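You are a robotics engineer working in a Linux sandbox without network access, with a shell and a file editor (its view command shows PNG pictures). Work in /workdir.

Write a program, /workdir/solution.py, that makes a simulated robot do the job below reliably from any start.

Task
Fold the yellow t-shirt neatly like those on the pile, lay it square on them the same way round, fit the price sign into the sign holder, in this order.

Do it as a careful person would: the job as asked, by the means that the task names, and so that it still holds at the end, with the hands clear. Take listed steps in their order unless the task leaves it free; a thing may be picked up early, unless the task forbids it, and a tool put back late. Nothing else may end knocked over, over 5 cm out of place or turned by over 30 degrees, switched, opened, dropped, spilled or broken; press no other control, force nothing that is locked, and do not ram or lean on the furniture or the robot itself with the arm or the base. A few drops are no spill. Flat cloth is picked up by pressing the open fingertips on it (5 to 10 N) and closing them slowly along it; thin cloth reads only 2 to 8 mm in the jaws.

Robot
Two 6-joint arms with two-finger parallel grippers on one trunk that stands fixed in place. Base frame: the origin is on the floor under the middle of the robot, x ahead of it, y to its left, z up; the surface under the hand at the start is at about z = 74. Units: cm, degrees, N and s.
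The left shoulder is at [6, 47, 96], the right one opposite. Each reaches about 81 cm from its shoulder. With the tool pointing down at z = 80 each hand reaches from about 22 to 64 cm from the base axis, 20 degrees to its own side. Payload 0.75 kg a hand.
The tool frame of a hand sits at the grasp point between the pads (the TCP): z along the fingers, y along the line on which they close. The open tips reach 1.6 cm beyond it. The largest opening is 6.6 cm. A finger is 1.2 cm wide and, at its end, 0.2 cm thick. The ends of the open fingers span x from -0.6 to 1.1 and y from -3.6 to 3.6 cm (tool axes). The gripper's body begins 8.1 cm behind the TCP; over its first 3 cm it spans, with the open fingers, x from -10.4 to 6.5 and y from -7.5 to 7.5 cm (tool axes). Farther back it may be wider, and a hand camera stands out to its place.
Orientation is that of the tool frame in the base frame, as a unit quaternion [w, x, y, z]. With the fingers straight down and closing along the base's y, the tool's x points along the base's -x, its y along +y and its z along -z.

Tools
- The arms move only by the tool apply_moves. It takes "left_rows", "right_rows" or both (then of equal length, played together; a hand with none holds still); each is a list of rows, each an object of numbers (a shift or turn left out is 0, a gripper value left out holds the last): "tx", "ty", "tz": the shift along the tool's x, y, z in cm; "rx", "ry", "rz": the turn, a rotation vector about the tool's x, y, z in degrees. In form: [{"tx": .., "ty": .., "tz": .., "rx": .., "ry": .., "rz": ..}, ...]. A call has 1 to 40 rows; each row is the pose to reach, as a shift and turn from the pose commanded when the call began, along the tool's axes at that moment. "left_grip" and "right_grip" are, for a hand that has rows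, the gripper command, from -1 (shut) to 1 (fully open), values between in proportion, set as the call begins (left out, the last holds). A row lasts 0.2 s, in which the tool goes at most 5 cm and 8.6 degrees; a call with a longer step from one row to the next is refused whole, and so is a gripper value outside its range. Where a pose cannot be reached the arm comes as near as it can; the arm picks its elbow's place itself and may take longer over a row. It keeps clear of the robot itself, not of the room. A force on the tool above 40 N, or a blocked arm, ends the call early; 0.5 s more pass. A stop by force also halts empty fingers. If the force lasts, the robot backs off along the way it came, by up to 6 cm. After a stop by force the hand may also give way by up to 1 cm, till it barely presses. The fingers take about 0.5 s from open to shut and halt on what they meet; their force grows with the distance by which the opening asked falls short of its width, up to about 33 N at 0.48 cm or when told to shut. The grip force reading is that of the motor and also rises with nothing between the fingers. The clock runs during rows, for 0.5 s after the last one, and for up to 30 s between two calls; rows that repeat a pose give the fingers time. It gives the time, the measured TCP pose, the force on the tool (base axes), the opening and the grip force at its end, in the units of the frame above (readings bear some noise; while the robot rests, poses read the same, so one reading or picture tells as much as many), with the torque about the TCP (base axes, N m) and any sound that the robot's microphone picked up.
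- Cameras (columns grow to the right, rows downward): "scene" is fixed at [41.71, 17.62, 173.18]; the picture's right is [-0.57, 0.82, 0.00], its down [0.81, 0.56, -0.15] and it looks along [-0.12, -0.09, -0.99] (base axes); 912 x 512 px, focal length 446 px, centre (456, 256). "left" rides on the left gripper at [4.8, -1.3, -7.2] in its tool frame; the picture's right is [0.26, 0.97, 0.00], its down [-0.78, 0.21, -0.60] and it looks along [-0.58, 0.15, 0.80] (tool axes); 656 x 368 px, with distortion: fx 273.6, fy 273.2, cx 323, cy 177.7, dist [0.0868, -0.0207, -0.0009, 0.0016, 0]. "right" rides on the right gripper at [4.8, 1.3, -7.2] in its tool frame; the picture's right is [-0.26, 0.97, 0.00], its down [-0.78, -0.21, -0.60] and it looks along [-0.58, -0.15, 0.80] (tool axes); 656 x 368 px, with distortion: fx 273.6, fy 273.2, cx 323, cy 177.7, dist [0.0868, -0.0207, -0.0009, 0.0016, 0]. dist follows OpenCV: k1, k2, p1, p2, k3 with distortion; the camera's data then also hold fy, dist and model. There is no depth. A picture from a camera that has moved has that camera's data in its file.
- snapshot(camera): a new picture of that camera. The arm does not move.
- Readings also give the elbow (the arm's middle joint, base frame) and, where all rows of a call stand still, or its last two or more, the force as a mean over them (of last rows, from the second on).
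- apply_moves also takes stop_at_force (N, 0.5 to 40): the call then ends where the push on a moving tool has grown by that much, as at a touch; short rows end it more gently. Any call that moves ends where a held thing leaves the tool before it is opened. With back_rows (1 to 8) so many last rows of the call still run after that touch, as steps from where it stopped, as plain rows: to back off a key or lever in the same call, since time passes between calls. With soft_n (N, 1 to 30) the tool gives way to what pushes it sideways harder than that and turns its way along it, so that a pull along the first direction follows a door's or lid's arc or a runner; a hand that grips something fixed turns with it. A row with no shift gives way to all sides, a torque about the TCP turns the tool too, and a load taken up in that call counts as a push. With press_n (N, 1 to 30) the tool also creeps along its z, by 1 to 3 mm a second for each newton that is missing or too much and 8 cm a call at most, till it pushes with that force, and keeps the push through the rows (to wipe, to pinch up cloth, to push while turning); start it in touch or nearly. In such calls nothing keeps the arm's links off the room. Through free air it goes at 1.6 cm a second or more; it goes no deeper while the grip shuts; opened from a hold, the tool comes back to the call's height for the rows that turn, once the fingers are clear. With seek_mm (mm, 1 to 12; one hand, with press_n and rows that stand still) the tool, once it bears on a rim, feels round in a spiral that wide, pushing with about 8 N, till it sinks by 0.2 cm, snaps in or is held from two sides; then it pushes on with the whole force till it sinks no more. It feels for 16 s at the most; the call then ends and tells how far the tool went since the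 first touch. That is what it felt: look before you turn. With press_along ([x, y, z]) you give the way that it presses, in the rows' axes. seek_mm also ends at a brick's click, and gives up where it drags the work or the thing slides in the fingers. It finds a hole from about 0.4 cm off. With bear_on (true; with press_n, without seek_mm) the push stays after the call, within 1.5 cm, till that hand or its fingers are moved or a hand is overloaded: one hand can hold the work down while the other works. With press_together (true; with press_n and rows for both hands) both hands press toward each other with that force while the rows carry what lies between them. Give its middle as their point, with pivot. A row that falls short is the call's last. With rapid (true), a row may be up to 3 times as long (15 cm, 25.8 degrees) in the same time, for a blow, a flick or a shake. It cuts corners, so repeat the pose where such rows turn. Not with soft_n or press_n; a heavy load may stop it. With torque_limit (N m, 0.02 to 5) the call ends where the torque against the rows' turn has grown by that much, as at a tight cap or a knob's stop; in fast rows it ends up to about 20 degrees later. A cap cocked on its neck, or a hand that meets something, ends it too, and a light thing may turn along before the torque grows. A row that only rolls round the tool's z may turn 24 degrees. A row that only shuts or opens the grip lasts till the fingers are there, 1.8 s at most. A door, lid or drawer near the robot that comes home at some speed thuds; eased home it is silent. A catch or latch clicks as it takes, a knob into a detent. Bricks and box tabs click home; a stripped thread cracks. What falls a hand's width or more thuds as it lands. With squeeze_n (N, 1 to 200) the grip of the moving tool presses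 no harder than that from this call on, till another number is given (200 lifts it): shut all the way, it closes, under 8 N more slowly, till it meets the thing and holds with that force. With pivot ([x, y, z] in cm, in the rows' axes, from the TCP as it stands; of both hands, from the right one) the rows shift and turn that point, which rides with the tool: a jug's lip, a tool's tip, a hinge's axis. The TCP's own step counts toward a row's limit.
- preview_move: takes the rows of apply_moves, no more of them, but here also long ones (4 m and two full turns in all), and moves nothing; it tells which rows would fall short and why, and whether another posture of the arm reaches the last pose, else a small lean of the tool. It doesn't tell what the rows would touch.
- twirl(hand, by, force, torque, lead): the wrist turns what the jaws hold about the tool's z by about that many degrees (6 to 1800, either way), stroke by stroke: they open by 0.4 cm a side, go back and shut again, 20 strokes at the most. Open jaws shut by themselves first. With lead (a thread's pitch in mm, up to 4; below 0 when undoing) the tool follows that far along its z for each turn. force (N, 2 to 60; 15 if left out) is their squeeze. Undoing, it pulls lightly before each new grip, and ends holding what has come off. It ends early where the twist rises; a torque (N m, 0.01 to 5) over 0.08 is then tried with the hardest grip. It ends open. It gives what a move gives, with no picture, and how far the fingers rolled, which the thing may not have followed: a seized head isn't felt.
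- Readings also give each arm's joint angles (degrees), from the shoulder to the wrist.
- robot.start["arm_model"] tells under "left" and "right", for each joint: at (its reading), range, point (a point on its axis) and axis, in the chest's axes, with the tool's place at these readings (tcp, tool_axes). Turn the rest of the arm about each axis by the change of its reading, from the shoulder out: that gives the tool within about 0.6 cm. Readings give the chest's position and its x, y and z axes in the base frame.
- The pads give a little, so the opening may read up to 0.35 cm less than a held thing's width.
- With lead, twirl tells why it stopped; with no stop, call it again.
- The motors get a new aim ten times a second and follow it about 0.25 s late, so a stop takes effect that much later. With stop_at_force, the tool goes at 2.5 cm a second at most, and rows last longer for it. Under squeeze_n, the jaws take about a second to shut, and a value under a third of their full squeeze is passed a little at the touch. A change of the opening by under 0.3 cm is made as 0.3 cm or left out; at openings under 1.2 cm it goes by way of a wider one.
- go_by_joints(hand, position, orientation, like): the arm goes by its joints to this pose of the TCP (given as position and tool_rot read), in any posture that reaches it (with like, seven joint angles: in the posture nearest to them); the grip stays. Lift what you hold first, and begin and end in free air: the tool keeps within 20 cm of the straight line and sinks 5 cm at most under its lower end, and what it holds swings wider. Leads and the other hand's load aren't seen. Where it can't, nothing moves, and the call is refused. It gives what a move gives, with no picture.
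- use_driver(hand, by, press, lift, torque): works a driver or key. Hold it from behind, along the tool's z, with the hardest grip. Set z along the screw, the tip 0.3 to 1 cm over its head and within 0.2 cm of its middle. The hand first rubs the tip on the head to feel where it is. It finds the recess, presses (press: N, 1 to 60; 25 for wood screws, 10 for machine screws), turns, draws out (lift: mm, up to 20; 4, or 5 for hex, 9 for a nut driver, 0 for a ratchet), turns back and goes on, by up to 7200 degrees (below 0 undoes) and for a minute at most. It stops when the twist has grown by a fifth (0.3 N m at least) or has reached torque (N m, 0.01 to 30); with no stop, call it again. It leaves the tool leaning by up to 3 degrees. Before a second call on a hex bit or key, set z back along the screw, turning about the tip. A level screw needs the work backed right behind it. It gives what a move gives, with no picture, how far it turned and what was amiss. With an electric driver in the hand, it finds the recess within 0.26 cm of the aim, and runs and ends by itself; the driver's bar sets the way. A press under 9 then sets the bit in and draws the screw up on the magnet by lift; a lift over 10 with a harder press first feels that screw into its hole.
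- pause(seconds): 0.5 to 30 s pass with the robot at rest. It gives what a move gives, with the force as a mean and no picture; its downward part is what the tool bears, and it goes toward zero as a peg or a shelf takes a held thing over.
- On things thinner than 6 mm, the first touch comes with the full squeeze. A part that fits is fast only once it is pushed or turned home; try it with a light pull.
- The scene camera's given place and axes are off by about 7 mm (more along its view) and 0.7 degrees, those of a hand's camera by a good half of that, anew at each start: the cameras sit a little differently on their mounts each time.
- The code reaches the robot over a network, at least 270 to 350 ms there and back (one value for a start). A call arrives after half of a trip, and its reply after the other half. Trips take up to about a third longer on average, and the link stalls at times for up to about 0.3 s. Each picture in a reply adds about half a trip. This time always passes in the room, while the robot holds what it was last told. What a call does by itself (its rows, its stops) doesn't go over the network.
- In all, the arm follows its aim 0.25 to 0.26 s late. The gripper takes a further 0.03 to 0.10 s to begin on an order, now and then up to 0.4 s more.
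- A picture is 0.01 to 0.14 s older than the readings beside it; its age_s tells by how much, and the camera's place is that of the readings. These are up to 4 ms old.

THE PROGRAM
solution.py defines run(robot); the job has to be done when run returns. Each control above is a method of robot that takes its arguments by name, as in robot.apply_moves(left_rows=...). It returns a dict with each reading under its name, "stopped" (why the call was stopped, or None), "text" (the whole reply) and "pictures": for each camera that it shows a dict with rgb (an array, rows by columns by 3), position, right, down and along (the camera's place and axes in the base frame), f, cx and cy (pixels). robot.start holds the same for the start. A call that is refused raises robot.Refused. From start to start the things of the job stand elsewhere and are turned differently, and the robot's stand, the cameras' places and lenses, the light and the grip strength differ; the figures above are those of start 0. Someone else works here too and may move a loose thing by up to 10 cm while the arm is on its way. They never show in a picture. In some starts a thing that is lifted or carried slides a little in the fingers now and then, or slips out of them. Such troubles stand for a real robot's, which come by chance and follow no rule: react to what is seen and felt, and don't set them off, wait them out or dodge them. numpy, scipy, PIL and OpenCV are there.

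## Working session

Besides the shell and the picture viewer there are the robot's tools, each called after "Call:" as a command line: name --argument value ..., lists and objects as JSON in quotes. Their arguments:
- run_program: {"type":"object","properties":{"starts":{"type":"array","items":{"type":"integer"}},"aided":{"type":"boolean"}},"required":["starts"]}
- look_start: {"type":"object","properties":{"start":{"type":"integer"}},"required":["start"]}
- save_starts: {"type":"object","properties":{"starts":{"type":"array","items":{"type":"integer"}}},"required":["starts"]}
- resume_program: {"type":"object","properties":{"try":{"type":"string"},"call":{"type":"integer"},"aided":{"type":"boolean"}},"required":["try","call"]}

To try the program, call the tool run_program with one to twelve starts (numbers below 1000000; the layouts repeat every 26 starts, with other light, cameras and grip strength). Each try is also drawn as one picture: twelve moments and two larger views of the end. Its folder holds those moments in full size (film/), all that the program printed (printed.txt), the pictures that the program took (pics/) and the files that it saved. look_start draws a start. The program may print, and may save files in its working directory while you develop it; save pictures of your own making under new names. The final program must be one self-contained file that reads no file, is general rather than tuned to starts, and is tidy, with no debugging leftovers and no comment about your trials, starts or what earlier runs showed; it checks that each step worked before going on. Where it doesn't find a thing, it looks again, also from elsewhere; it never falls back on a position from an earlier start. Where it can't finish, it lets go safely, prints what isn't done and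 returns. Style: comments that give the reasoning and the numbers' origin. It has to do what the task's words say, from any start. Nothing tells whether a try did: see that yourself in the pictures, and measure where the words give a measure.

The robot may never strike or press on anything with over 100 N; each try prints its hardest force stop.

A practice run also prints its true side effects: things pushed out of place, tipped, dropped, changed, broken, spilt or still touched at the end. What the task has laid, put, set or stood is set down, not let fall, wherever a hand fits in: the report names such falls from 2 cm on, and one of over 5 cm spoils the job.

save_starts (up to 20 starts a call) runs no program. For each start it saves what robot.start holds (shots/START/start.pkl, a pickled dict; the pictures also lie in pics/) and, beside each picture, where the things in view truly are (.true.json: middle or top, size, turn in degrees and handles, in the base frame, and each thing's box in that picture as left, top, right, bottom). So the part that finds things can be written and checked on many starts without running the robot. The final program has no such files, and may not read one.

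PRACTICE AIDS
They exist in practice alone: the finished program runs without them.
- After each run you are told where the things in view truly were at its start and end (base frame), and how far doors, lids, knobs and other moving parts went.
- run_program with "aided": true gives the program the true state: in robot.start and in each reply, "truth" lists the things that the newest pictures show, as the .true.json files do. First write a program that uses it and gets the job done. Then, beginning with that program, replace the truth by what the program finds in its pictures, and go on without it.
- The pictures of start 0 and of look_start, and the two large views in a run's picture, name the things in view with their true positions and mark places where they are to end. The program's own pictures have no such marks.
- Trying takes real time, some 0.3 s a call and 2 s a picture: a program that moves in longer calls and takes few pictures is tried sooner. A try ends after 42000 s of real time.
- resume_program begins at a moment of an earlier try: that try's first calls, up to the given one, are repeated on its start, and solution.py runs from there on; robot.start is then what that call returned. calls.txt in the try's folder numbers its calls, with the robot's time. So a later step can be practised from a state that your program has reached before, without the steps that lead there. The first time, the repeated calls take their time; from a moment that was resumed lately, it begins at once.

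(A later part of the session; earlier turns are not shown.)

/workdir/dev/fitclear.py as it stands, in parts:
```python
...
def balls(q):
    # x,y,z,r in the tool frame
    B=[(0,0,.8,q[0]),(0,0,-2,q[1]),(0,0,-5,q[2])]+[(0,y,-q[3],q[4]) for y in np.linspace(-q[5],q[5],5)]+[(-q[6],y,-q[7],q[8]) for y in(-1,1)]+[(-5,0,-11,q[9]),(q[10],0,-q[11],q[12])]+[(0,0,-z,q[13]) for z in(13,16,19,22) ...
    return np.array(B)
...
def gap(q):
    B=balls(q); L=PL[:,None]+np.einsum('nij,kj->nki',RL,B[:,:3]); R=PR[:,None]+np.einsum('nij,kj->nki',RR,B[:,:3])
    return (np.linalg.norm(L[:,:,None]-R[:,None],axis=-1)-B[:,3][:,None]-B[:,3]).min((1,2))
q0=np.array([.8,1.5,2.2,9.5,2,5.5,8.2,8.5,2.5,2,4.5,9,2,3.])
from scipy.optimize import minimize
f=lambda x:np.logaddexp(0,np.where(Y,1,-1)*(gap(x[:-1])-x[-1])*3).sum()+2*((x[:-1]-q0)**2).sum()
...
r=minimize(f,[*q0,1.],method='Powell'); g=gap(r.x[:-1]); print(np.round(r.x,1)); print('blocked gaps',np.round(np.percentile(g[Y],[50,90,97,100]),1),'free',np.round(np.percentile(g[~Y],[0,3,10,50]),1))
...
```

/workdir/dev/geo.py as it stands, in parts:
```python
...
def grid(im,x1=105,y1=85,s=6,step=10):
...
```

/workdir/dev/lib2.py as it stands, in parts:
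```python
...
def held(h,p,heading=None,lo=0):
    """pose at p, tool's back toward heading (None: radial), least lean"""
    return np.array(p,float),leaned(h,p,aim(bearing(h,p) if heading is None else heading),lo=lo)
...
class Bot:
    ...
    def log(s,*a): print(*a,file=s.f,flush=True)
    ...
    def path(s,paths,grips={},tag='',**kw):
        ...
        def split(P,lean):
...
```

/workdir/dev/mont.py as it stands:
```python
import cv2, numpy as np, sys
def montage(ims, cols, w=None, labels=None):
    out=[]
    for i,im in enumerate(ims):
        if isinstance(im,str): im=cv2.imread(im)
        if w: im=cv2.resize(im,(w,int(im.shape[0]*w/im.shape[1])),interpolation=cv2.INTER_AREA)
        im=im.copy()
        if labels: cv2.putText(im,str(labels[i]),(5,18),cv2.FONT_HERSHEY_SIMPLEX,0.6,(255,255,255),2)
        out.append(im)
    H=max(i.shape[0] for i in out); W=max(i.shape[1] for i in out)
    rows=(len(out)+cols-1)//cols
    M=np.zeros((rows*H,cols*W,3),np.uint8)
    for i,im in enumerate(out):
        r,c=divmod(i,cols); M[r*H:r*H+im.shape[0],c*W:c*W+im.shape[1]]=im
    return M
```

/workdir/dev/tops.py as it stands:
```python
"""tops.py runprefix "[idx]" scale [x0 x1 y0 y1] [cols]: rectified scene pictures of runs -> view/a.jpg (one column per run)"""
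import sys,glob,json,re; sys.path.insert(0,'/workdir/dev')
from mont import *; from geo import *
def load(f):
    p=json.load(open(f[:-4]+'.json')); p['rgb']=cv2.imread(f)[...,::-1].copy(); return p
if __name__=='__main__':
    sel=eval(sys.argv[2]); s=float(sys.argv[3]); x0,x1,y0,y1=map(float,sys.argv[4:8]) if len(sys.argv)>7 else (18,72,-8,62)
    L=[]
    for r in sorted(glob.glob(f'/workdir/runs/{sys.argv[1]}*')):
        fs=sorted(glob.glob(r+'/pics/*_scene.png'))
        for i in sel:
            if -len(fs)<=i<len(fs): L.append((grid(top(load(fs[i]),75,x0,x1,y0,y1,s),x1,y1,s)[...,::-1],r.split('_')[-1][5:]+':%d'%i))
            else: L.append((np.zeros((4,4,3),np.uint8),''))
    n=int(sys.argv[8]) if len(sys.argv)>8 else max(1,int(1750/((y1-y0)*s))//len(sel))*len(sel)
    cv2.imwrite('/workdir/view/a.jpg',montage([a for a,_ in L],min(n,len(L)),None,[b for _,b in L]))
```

```bash
cd /workdir; cat > /tmp/c.py <<'E'
src=open('/workdir/dev/fitclear.py').read(); exec(src[:src.index('from scipy.optimize')])
g=gap(q0); B=balls(q0)
def near(l,r):
    L=l[0]+l[1].apply(B[:,:3]); R=r[0]+r[1].apply(B[:,:3]); d=np.linalg.norm(L[:,None]-R[None],axis=-1)-B[:,3][:,None]-B[:,3]; i,j=np.unravel_index(d.argmin(),d.shape); return round(d.min(),1),B[i,:3],B[j,:3]
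print('blocked with big gap')
for k in np.argsort(-np.where(Y,g,-9))[:10]: print(near(S[k][0]['left'],S[k][0]['right']),S[k][2][:100])
print('free with small gap')
for k in np.argsort(np.where(Y,9,g))[:14]: print(near(S[k][0]['left'],S[k][0]['right']))
print('24',near(held('left',A(61.7,-1.3,83),lo=15),held('right',A(46.1,-2.3,81.4),lo=15)))
E
python3 /tmp/c.py; grep "lay2\|lay1" runs/016_start1[16]/log.txt | cut -c1-200; head -c 1500 runs/016_start24/calls.txt | tail -c 600
```

```text
829 826 51
blocked with big gap
(np.float64(4.1), array([-8.2,  1. , -8.5]), array([  0.,   0., -22.])) right hand would fall short: row 2 (row 2: the arm would meet the other arm; short by 0.6 cm and 0.0
(np.float64(2.5), array([  0.,   0., -19.]), array([-8.2, -1. , -8.5])) left hand would fall short: row 2 (row 2: the arm would meet the other arm; short by 0.6 cm and 0.0 
(np.float64(2.3), array([  0.,   0., -22.]), array([-8.2, -1. , -8.5])) left hand would fall short: row 2 (row 2: the arm would meet the other arm; short by 1.6 cm and 0.0 
(np.float64(1.3), array([-8.2,  1. , -8.5]), array([  0.,   0., -16.])) right hand would fall short: row 2 (row 2: the arm would meet the other arm; short by 1.9 cm and 0.0
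(np.float64(0.7), array([-8.2,  1. , -8.5]), array([  0.,   0., -22.])) right hand would fall short: row 2 (row 2: the arm would meet the other arm; short by 2.2 cm and 0.0
(np.float64(0.4), array([ 0. ,  5.5, -9.5]), array([ 0. ,  5.5, -9.5])) right hand would fall short: row 2 (row 2: the arm would meet the other arm; short by 2.9 cm and 0.0
(np.float64(0.0), array([-8.2,  1. , -8.5]), array([  0.,   0., -19.])) right hand would fall short: row 2 (row 2: the arm would meet the other arm; short by 1.6 cm and 0.0
(np.float64(-0.1), array([  0.,   0., -19.]), array([ 0. ,  5.5, -9.5])) left hand would fall short: row 2 (row 2: the arm would meet the other arm; short by 2.8 cm and 0.0 
(np.float64(-0.1), array([ 0. , -5.5, -9.5]), array([ 0.,  0., -5.])) left hand would fall short: row 2 (row 2: the arm would meet the other arm; short by 0.9 cm and 0.0 
(np.float64(-0.3), array([  0.,   0., -16.]), array([-8.2, -1. , -8.5])) left hand would fall short: row 2 (row 2: the arm would meet the other arm; short by 0.6 cm and 0.0 
free with small gap
(np.float64(-3.5), array([-8.2,  1. , -8.5]), array([ 0. ,  5.5, -9.5]))
(np.float64(-3.4), array([-8.2,  1. , -8.5]), array([-8.2,  1. , -8.5]))
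(np.float64(-3.2), array([-8.2,  1. , -8.5]), array([  0.,   0., -19.]))
(np.float64(-3.1), array([-8.2,  1. , -8.5]), array([-8.2,  1. , -8.5]))
(np.float64(-2.9), array([-8.2,  1. , -8.5]), array([  0.,   0., -22.]))
(np.float64(-2.8), array([-8.2, -1. , -8.5]), array([-8.2,  1. , -8.5]))
(np.float64(-2.8), array([ 0. , -5.5, -9.5]), array([-8.2, -1. , -8.5]))
(np.float64(-2.7), array([-8.2, -1. , -8.5]), array([-8.2,  1. , -8.5]))
(np.float64(-2.6), array([-8.2,  1. , -8.5]), array([-8.2, -1. , -8.5]))
(np.float64(-2.5), array([-8.2,  1. , -8.5]), array([ 0. ,  5.5, -9.5]))
(np.float64(-2.5), array([-8.2,  1. , -8.5]), array([-8.2,  1. , -8.5]))
(np.float64(-2.4), array([  0.,   0., -16.]), array([-8.2,  1. , -8.5]))
(np.float64(-2.3), array([ 0. , -5.5, -9.5]), array([-8.2, -1. , -8.5]))
(np.float64(-2.3), array([-8.2, -1. , -8.5]), array([-8.2, -1. , -8.5]))
24 (np.float64(-0.7), array([ 0. , -5.5, -9.5]), array([-8.2, -1. , -8.5]))
runs/016_start11/log.txt:[47 lay1 t=123.0 w=1523] l [49.1  6.8 98.8] e[1.3 0.6 1.1] Fz2.6 o0.31 g33.1 q[-1 77  0] | r [ 64.    4.6 101.5] e[ 0.1 -2.1  3.8] Fz8.6 o0.27 g32.9 q[ 1 37  0] 
runs/016_start11/log.txt:[49 lay2 t=126.8 w=1597] l [ 49.3 -13.6  82.8] e[0.8 0.2 0.6] Fz1.7 o0.31 g33.3 q[-1 19  0] | r [ 62.4 -11.8  90.4] e[-2.1  1.4  8.2] Fz9.3 o0.27 g32.4 q[ 0 82  0] ['the right
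runs/016_start16/log.txt:[48 lay1 t=126.6 w=1440] l [47.2  8.1 96.3] e[ 0.8  0.2 -1.4] Fz-0.1 o0.33 g25.2 q[-2 72 -2] | r [63.2  6.8 99.1] e[ 0.6 -0.8  1.4] Fz-0.5 o0.42 g25.1 q[5 6 0] 
runs/016_start16/log.txt:[50 lay2 t=130.5 w=1509] l [ 47.  -11.4  82.6] e[0.8 0.7 0.4] Fz1.2 o0.3 g24.7 q[ 0 40  0] | r [ 62.2 -12.   83.9] e[-0.1  0.5  1.7] Fz-0.1 o0.4 g25.0 q[ 2 62 -1] 
y_moves
26 72.4 s apply_moves
27 74.2 s apply_moves
28 76.0 s apply_moves
29 78.8 s apply_moves
30 82.5 s apply_moves
31 82.9 s snapshot
32 86.8 s apply_moves
33 88.1 s apply_moves
34 91.1 s apply_moves
35 91.4 s snapshot
36 94.7 s apply_moves
37 96.1 s apply_moves
38 97.5 s apply_moves
39 99.4 s apply_moves
40 101.7 s apply_moves
41 103.5 s apply_moves
42 109.3 s apply_moves
43 113.0 s apply_moves
44 116.4 s apply_moves
45 116.7 s snapshot
46 120.2 s apply_moves
47 120.5 s snapshot
48 123.7 s apply_moves
49 124.7 s apply_moves
50 126.0 s apply_moves
51 130.4 s apply_moves
52 130.7 s snapshot
```

```bash
cd /workdir; grep "lay2" runs/016_start11/log.txt | cut -c150-600; python3 - <<'E'
import re,numpy as np
for n in (7,22,11,16,24,10):
    L=open(f'/workdir/runs/016_start{n}/log.txt').read().split('\n')
    i=[k for k,l in enumerate(L) if l.startswith('flat')][0]; m=re.findall(r'-?[\d.]+',L[i]); H=np.array(m[:2],float); U=np.radians(float(m[3])); u=np.array([np.cos(U),np.sin(U)]); l=np.array([-u[1],u[0]])
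    s=[x for x in L[i:] if 'SHIRT' in x][0]; o=np.array(eval(s[s.index('[['):s.index(']]')+2]))[:,:2]; nk=np.array(eval(s[s.index('neck')+5:s.index('open')]))[:2]
    print(n,np.degrees(U),[np.round([(p-H)@u,(p-H)@l],1).tolist() for p in [*o,nk]])
    print('   ',[x[:150] for x in L if 'layfwd' in x or 'level' in x])
E
python3 - <<'E'
import sys; sys.path.insert(0,'/workdir/dev')
from tops import *
L=[]
for n,i in ((24,4),(24,-1),(16,4),(16,-1),(11,-1),(10,2)):
    fs=sorted(glob.glob(f'/workdir/runs/016_start{n}/pics/*_scene.png')); box={(24,4):(22,56,4,54),(24,-1):(38,72,-20,30),(16,4):(24,64,2,52),(16,-1):(38,72,-28,22),(11,-1):(38,72,-28,22),(10,2):(26,76,-4,52)}[n,i]
    L.append(grid(top(load(fs[i]),75 if i>0 else 80,*box,11),box[1],box[3],11,5)[...,::-1])
cv2.imwrite('/workdir/view/a.jpg',montage(L,3,None,['24 D1','24 end','16 D1','16 end','11 end','10 F1']))
E
```

```text
.4 q[ 0 82  0] ['the right wrist leant on something, up to 18 N']
7 0.0 [[7.9, 20.4], [4.1, -10.4], [27.8, -22.5], [29.5, 18.9], [22.3, 0.4]]
    ['[17 level t=40.2 w=582] r [ 32.8  -1.4 113.5] e[ 0.1  0.9 -2.5] Fz-1.1 o0.31 g22.9 q[ 0 98  0] | l [ 33.   42.3 114.8] e[ 0.3 -0.  -0.2] Fz2.1 o0.27 g', '[18 layfwd t=44.9 w=668] r [58.6 -1.3 82.4] e[-1.1  1.  -0.5] Fz1.0 o0.31 g23.3 q[ 1 48  0] | l [59.2 41.8 80.9] e[-0.5 -0.5 -0.1] Fz0.4 o0.27 g22.6 q']
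22 -45.0 [[3.0, 20.2], [-1.3, -10.8], [27.6, -22.4], [33.0, 21.7], [29.1, -0.6]]
    ['[18 level t=43.4 w=586] r [ 26.2  16.8 115.2] e[-0.5  0.2 -0.8] Fz-3.8 o0.28 g31.8 q[ 0 55  0] | l [ 58.   47.7 114.4] e[-0.3 -0.4 -0.6] Fz-4.9 o0.36 ', '[19 layfwd t=48.2 w=654] r [44.9 -1.9 82.8] e[-0.9  0.6 -0.2] Fz1.0 o0.28 g32.0 q[ 0 56  0] | l [77.  29.1 80.4] e[-0.3  0.1 -0.6] Fz0.8 o0.36 g10.1 q']
11 -50.0 [[2.7, 19.2], [0.7, -11.4], [29.2, -20.2], [31.5, 23.8], [28.5, 0.7]]
    ['[17 level t=47.6 w=660] r [ 25.9  19.2 114.4] e[ 0.5  0.1 -1.6] Fz-3.1 o0.31 g7.9 q[ 0 46  0] | l [ 59.6  47.6 114.3] e[ 0.  -0.3 -0.7] Fz-3.6 o0.37 g', '[18 layfwd t=52.2 w=720] r [42.6 -1.4 82. ] e[-0.2  0.1 -1. ] Fz-0.1 o0.31 g7.6 q[ 0 54  0] | l [76.5 27.  80.1] e[-0.4 -0.2 -0.9] Fz-0.2 o0.37 g9.7 q']
16 0.0 [[1.2, 16.6], [0.4, -14.3], [29.4, -20.5], [30.4, 22.9], [25.0, 1.1]]
    ['[17 level t=47.8 w=633] r [ 27.7   4.3 113. ] e[ 0.5  0.6 -3. ] Fz-2.8 o0.33 g5.4 q[ 0 87  0] | l [ 27.9  47.9 114.6] e[ 0.7 -0.4 -0.4] Fz1.7 o0.38 g9', '[18 layfwd t=52.4 w=704] r [53.6  3.6 81.8] e[-0.6 -0.  -1.2] Fz1.3 o0.33 g4.9 q[ 0 45  0] | l [53.6 48.2 80.4] e[-0.6 -0.1 -0.6] Fz1.3 o0.38 g9.0 q[ ']
24 -65.0 [[3.7, 20.4], [-1.1, -10.5], [27.0, -21.6], [32.0, 20.9], [22.8, -0.5]]
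    ['[17 level t=46.6 w=602] r [ 20.   26.4 114.1] e[ 0.2  0.3 -1.9] Fz-1.6 o0.36 g9.8 q[ 1 20 -1] | l [ 60.1  44.7 114.3] e[-0.  -0.2 -0.7] Fz-5.5 o0.39 g', '[18 layfwd t=51.2 w=676] r [30.8  1.2 80.4] e[-0.3 -0.4 -2.6] Fz-1.3 o0.34 g9.4 q[ 0 48  0] | l [71.  20.6 80. ] e[-0.6  0.2 -1. ] Fz1.1 o0.39 g7.9 q[']
10 -35.0 [[7.5, 20.0], [2.3, -8.7], [30.2, -20.0], [33.8, 20.5], [26.6, 0.8]]
    ['[17 level t=47.7 w=726] r [ 25.6  14.1 113.5] e[ 0.3  0.4 -2.5] Fz-0.1 o0.26 g4.6 q[ 0 62  0] | l [ 50.8  49.8 114.2] e[-0.1 -0.5 -0.8] Fz-3.3 o0.34 g', '[18 layfwd t=52.5 w=774] r [46.7 -1.8 81.9] e[-0.7 -0.  -1.1] Fz1.0 o0.26 g3.7 q[ 0 59  0] | l [72.7 34.3 80.3] e[-0.3 -0.5 -0.7] Fz1.3 o0.34 g27.9 q[']
```

View /workdir/view/a.jpg

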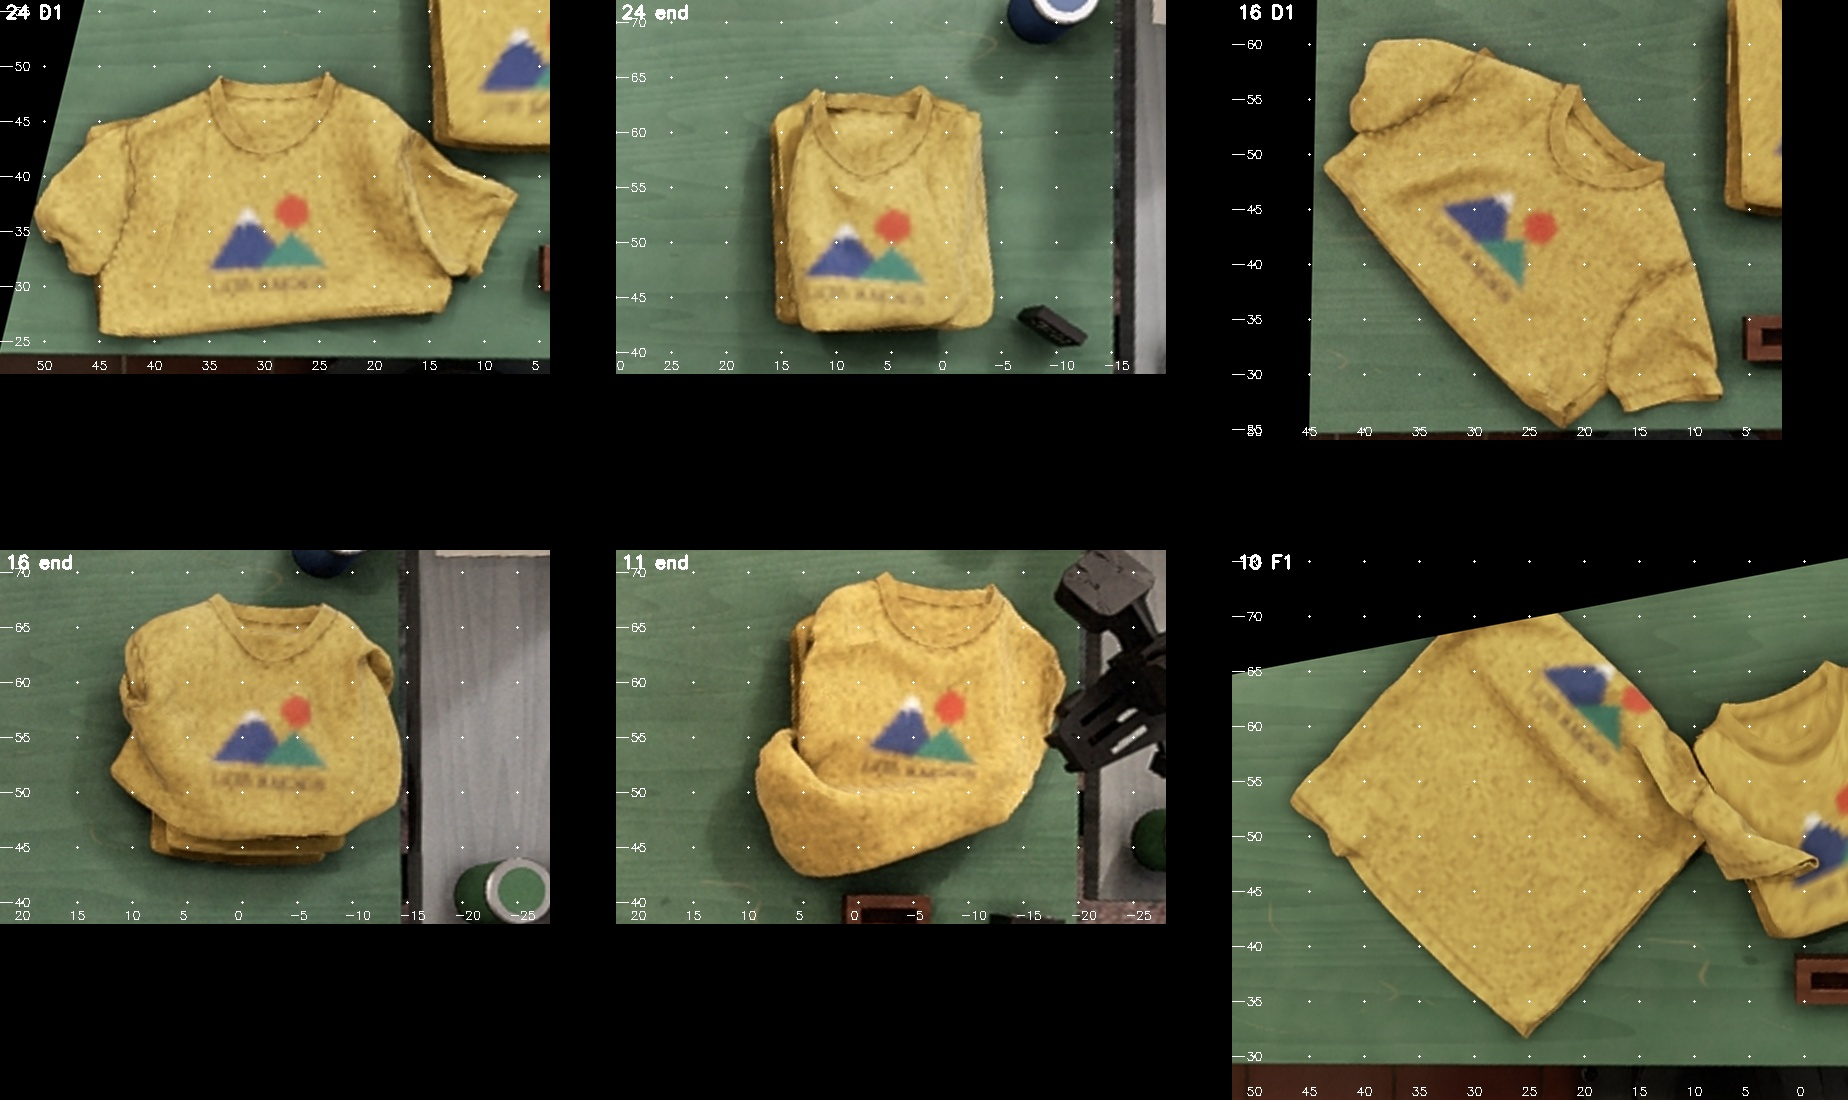

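```bash
cd /workdir; cat dev/lib2.py
```

```text
import numpy as np, cv2, time, pickle
from scipy.spatial.transform import Rotation as Rot
TABLE=74.0
SH={'left':np.array([6,47,96.]),'right':np.array([6,-47,96.])}
UP=np.array([0,0,1.]); A=lambda *a:np.array(a,float)
def unit(v):
    v=np.asarray(v,float); return v/np.linalg.norm(v)
def hdir(deg): return np.array([np.cos(np.radians(deg)),np.sin(np.radians(deg)),0])
def ang(v): return np.degrees(np.arctan2(v[1],v[0]))
def v3(p,z): return np.array([p[0],p[1],z],float)
def wrap(a): return (a+180)%360-180
def qrot(q): return Rot.from_quat([q[1],q[2],q[3],q[0]])
def frame(z,y):
    z=unit(z); y=np.asarray(y,float); y=unit(y-z*(y@z)); return Rot.from_matrix(np.stack([np.cross(y,z),y,z],1))
def aim(heading,tilt=0,roll=0):
    t=np.radians(tilt)
    return frame(hdir(heading)*np.sin(t)-UP*np.cos(t),hdir(heading+90))*Rot.from_euler('z',roll,degrees=True)
def bearing(h,p): return ang(np.asarray(p,float)[:2]-SH[h][:2])
def posture(h,p,R):
    """(reach margin cm, wrist bend deg, forearm roll deg)"""
    z=R.apply([0,0,1.]); d=np.asarray(p,float)-20*z-SH[h]; r=np.hypot(d[0],d[1]); D=np.linalg.norm(d)
    m=60.59-D
    if np.degrees(np.arctan2(d[2],r))<8.75: m=30-np.hypot(r-30.23,d[2]-4.65)
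    Dc=min(D,60.58); el=np.arctan2(d[2],r)+np.arccos(np.clip((30.59**2+Dc**2-900)/(61.18*Dc),-1,1))
    e=np.array([d[0]/r,d[1]/r,0]); f=unit(d-30.59*(e*np.cos(el)+UP*np.sin(el))); s=np.cross(UP,e); dn=np.cross(s,f)
    return m,np.degrees(np.arccos(np.clip(f@z,-1,1))),np.degrees(np.arctan2(z@s,z@dn))
def leaned(h,p,R,margin=1.2,lo=0):
    """R, tipped outward by the least angle that reaches p"""
    ax=hdir(bearing(h,p)-90); best=None
    for t in np.arange(lo,125,1.5):
        Q=Rot.from_rotvec(ax*np.radians(t))*R; m,q5,_=posture(h,p,Q)
        if q5>114: continue
        if m>=margin: return Q
        if best is None or m>best[0]: best=(m,Q)
    return best[1]
def held(h,p,heading=None,lo=0):
    """pose at p, tool's back toward heading (None: radial), least lean"""
    return np.array(p,float),leaned(h,p,aim(bearing(h,p) if heading is None else heading),lo=lo)
def level(h,p,closing,margin=1.2,z=TABLE):
    """both tips at one height, jaws closing about along the given heading; -> R, heading"""
    p=v3(p,z+1.4); best=None
    for d in (0,10,-10,20,-20,30,-30,45,-45,60,-60,75,-75,90):
        hd=closing+d-90
        if abs(wrap(hd-bearing(h,p)))>90: hd+=180
        for t in np.arange(0,50,2.5):
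            m,q5,_=posture(h,p,aim(hd,t))
            if m>=margin and q5>12: return aim(hd,t),hd
            if best is None or m>best[0]: best=(m,aim(hd,t),hd)
    return best[1:]
def slerp(R0,R1,f): return R0*Rot.from_rotvec((R0.inv()*R1).as_rotvec()*f)
def grip(w): return float(np.clip(w/3.3-1,-1,1))
class Bot:
    def __init__(s,robot):
        s.r=robot; s.last=robot.start; s.truth=robot.start.get('truth'); s.f=open('log.txt','w')
        s.cmd={h:s.pose(h) for h in SH}; s.n=0; s.t0=time.time(); s.pics=dict(robot.start.get('pictures',{}))
    def log(s,*a): print(*a,file=s.f,flush=True)
    def pose(s,h): return np.array(s.last[h+'_position'],float),qrot(s.last[h+'_tool_rot'])
    def took(s,res,tag='',hands=SH):
        s.last=L=res; s.n+=1
        if res.get('truth'): s.truth=res['truth']
        extra=[l for l in res['text'].split('\n') if l and not l.startswith(('clock','left_','right_','chest')) and 'joints allow' not in l]
        s.log(f"[{s.n} {tag} t={L['clock']} w={time.time()-s.t0:.0f}]",
          ' | '.join(f"{h[0]} {np.round(L[h+'_position'],1)} e{np.round(s.pose(h)[0]-s.cmd[h][0],1)} Fz{L[h+'_ft_force'][2]} o{L[h+'_opening']} g{L[h+'_grip_force']} q{np.round(L[h+'_joint angles'][4:]).astype(int)}" for h in hands),extra or '')
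        return res
    def path(s,paths,grips={},tag='',**kw):
        n=max(len(p) for p in paths.values())
        paths={h:list(p)+[p[-1]]*(n-len(p)) for h,p in paths.items()}
        for h,p in paths.items():
            m=min(posture(h,*q)[0] for q in p)
            if m<0: s.log('   REACH',tag,h,round(m,1))
        for i in range(0,n,40):
            a={}
            for h,p in paths.items():
                p0,R0=s.cmd[h]; rows=[]
                for q,R in p[i:i+40]:
                    t=R0.inv().apply(np.asarray(q,float)-p0); r=(R0.inv()*R).as_rotvec(degrees=True)
                    rows.append(dict(zip(('tx','ty','tz','rx','ry','rz'),map(float,np.round([*t,*r],3)))))
                a[h+'_rows']=rows
                if h in grips: a[h+'_grip']=float(grips[h])
            res=s.r.apply_moves(**a,**kw)
            for h,p in paths.items(): s.cmd[h]=(np.array(p[i:i+40][-1][0],float),p[i:i+40][-1][1])
            s.took(res,tag,paths); cut=res['stopped'] or 'out of reach' in res['text']
            for h in paths:
                if cut or 'press_n' in kw: s.cmd[h]=s.pose(h)
            if cut: return False
        return True
    def rows(s,ways,step=4.8,turn=8.3,hold=0):
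        def split(P,lean):
            out={h:[] for h in P}; cur=dict(s.cmd)
            for k in range(len(next(iter(P.values())))):
                n=max(1,int(np.ceil(max(max(np.linalg.norm(P[h][k][0]-cur[h][0])/step,np.degrees((cur[h][1].inv()*P[h][k][1]).magnitude())/turn) for h in P)-1e-6)))
                for h in P:
                    (p0,R0),(p,R)=cur[h],P[h][k]; cur[h]=P[h][k]
                    for j in range(1,n+1):
                        q=p0+(p-p0)*j/n; Q=slerp(R0,R,j/n)
                        out[h].append((q,leaned(h,q,Q,0.6) if lean and j<n and posture(h,q,Q)[0]<0.6 else Q))
            return out
        return {h:o+[o[-1]]*hold for h,o in split(split(ways,True),False).items()}
    def move(s,ways,grips={},step=4.8,turn=8.3,hold=0,**kw):
        for _ in range(2):
            if s.path(s.rows(ways,step,turn,hold),grips,**kw): return True
            ways={h:w[-1:] for h,w in ways.items()}
        return False
    def go(s,h,*way,w=None,**kw): return s.move({h:list(way)},{} if w is None else {h:grip(w)},**kw)
    def jaws(s,ws,**kw): return s.path({h:[s.cmd[h]] for h in ws},{h:grip(w) for h,w in ws.items()},**{'tag':'jaws',**kw})
    def snap(s,c='scene'):
        res=s.r.snapshot(camera=c); s.n+=1
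        if res.get('truth'): s.truth=res['truth']
        s.pics.update(res['pictures']); return res['pictures'][c]
    def thing(s,name): return [t for t in s.truth if t['name']==name]
    def shirt(s):
        t=s.thing('yellow t-shirt')
        if t: s.log('   SHIRT',t[0]['own_corners'],'neck',t[0]['neck'],'open',t[0]['lies_open'],'top',t[0]['top_z'])
        return t[0] if t else None
    def pinch(s,spots,width=4.0,z=TABLE,above=7,deep=0.9,over=2.5):
        """spots: hand -> (xy, closing heading)"""
        W={}; hd={}
        for h,(xy,closing) in spots.items():
            R,hd[h]=level(h,xy,closing,z=z); t=R.apply([0,0,1.]); p=v3(xy,z)-1.6*t+UP*0.5*np.hypot(*t[:2])
            W[h]=[(p+UP*above,leaned(h,p+UP*above,R)),(p+UP*over,leaned(h,p+UP*over,R,.6)),(p-UP*deep,R)]
        s.move({h:w[:2] for h,w in W.items()},{h:grip(width) for h in W},tag='over')
        e={h:s.pose(h)[0]-s.cmd[h][0] for h in W}
        s.move({h:[(w[2][0]-e[h],w[2][1])] for h,w in W.items()},tag='down')
        for _ in range(2):
            soft=[h for h in W if (s.pose(h)[0]-s.cmd[h][0]-e[h])[2]<0.65]
            if soft: s.move({h:[(s.cmd[h][0]-UP*.6,s.cmd[h][1])] for h in soft},tag='deeper')
        s.jaws({h:0 for h in W},tag='shut')
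        return hd
    def holding(s,hands=SH):
        if min(s.last[h+'_opening'] for h in hands)<.05: raise Exception('not holding')
    def carry(s,pts,hd,lo={},**kw):
        """pts: hand -> list of positions"""
        return s.move({h:[held(h,p,hd[h],lo.get(h,0)) for p in P] for h,P in pts.items()},**kw)
    def park(s,hands=SH,up=9):
        home={'left':(A(22,62,105),aim(30,10)),'right':(A(26,-22,105),aim(50,15))}
        s.move({h:[(s.cmd[h][0]+UP*up,leaned(h,s.cmd[h][0]+UP*up,s.cmd[h][1])),home[h]] for h in hands},tag='park')
        s.snap(); return s.shirt()
def run(robot):
    b=Bot(robot)
    try: main(b)
    except Exception as e:
        import traceback; b.log(traceback.format_exc()); print('EXC',repr(e)[:200])
def gfold(b,src,dst,closing=None,width=4.0,apex=1.0,endz=2.0,tilt=30,z=TABLE,h='left'):
    src=np.asarray(src,float)[:2]; dst=np.asarray(dst,float)[:2]; d=np.linalg.norm(dst-src); e=v3((dst-src)/d,0)
    b.pinch({h:(src,ang(e) if closing is None else closing)},width,z=z); R=b.cmd[h][1]
    W=[]; n=2*max(2,int(d/4.4)); ax=np.cross(UP,e)
    for k in range(1,n+1):
        f=k/n; zz=apex*d/2*(1-abs(2*f-1)); zz=max(zz,endz) if f>.5 else zz
        Q=Rot.from_rotvec(ax*np.radians(tilt*np.clip(2*f-1,0,1)))*R
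        tip=v3(src+(dst-src)*f,TABLE+zz); Q=leaned(h,tip,Q); W.append((tip-0.8*Q.apply([0,0,1.]),Q))
    b.go(h,*W,tag='fold')
    b.jaws({h:2.2})
    p=b.cmd[h][0]+e*1.5+UP*4; b.go(h,(p,leaned(h,p,b.cmd[h][1])))
```

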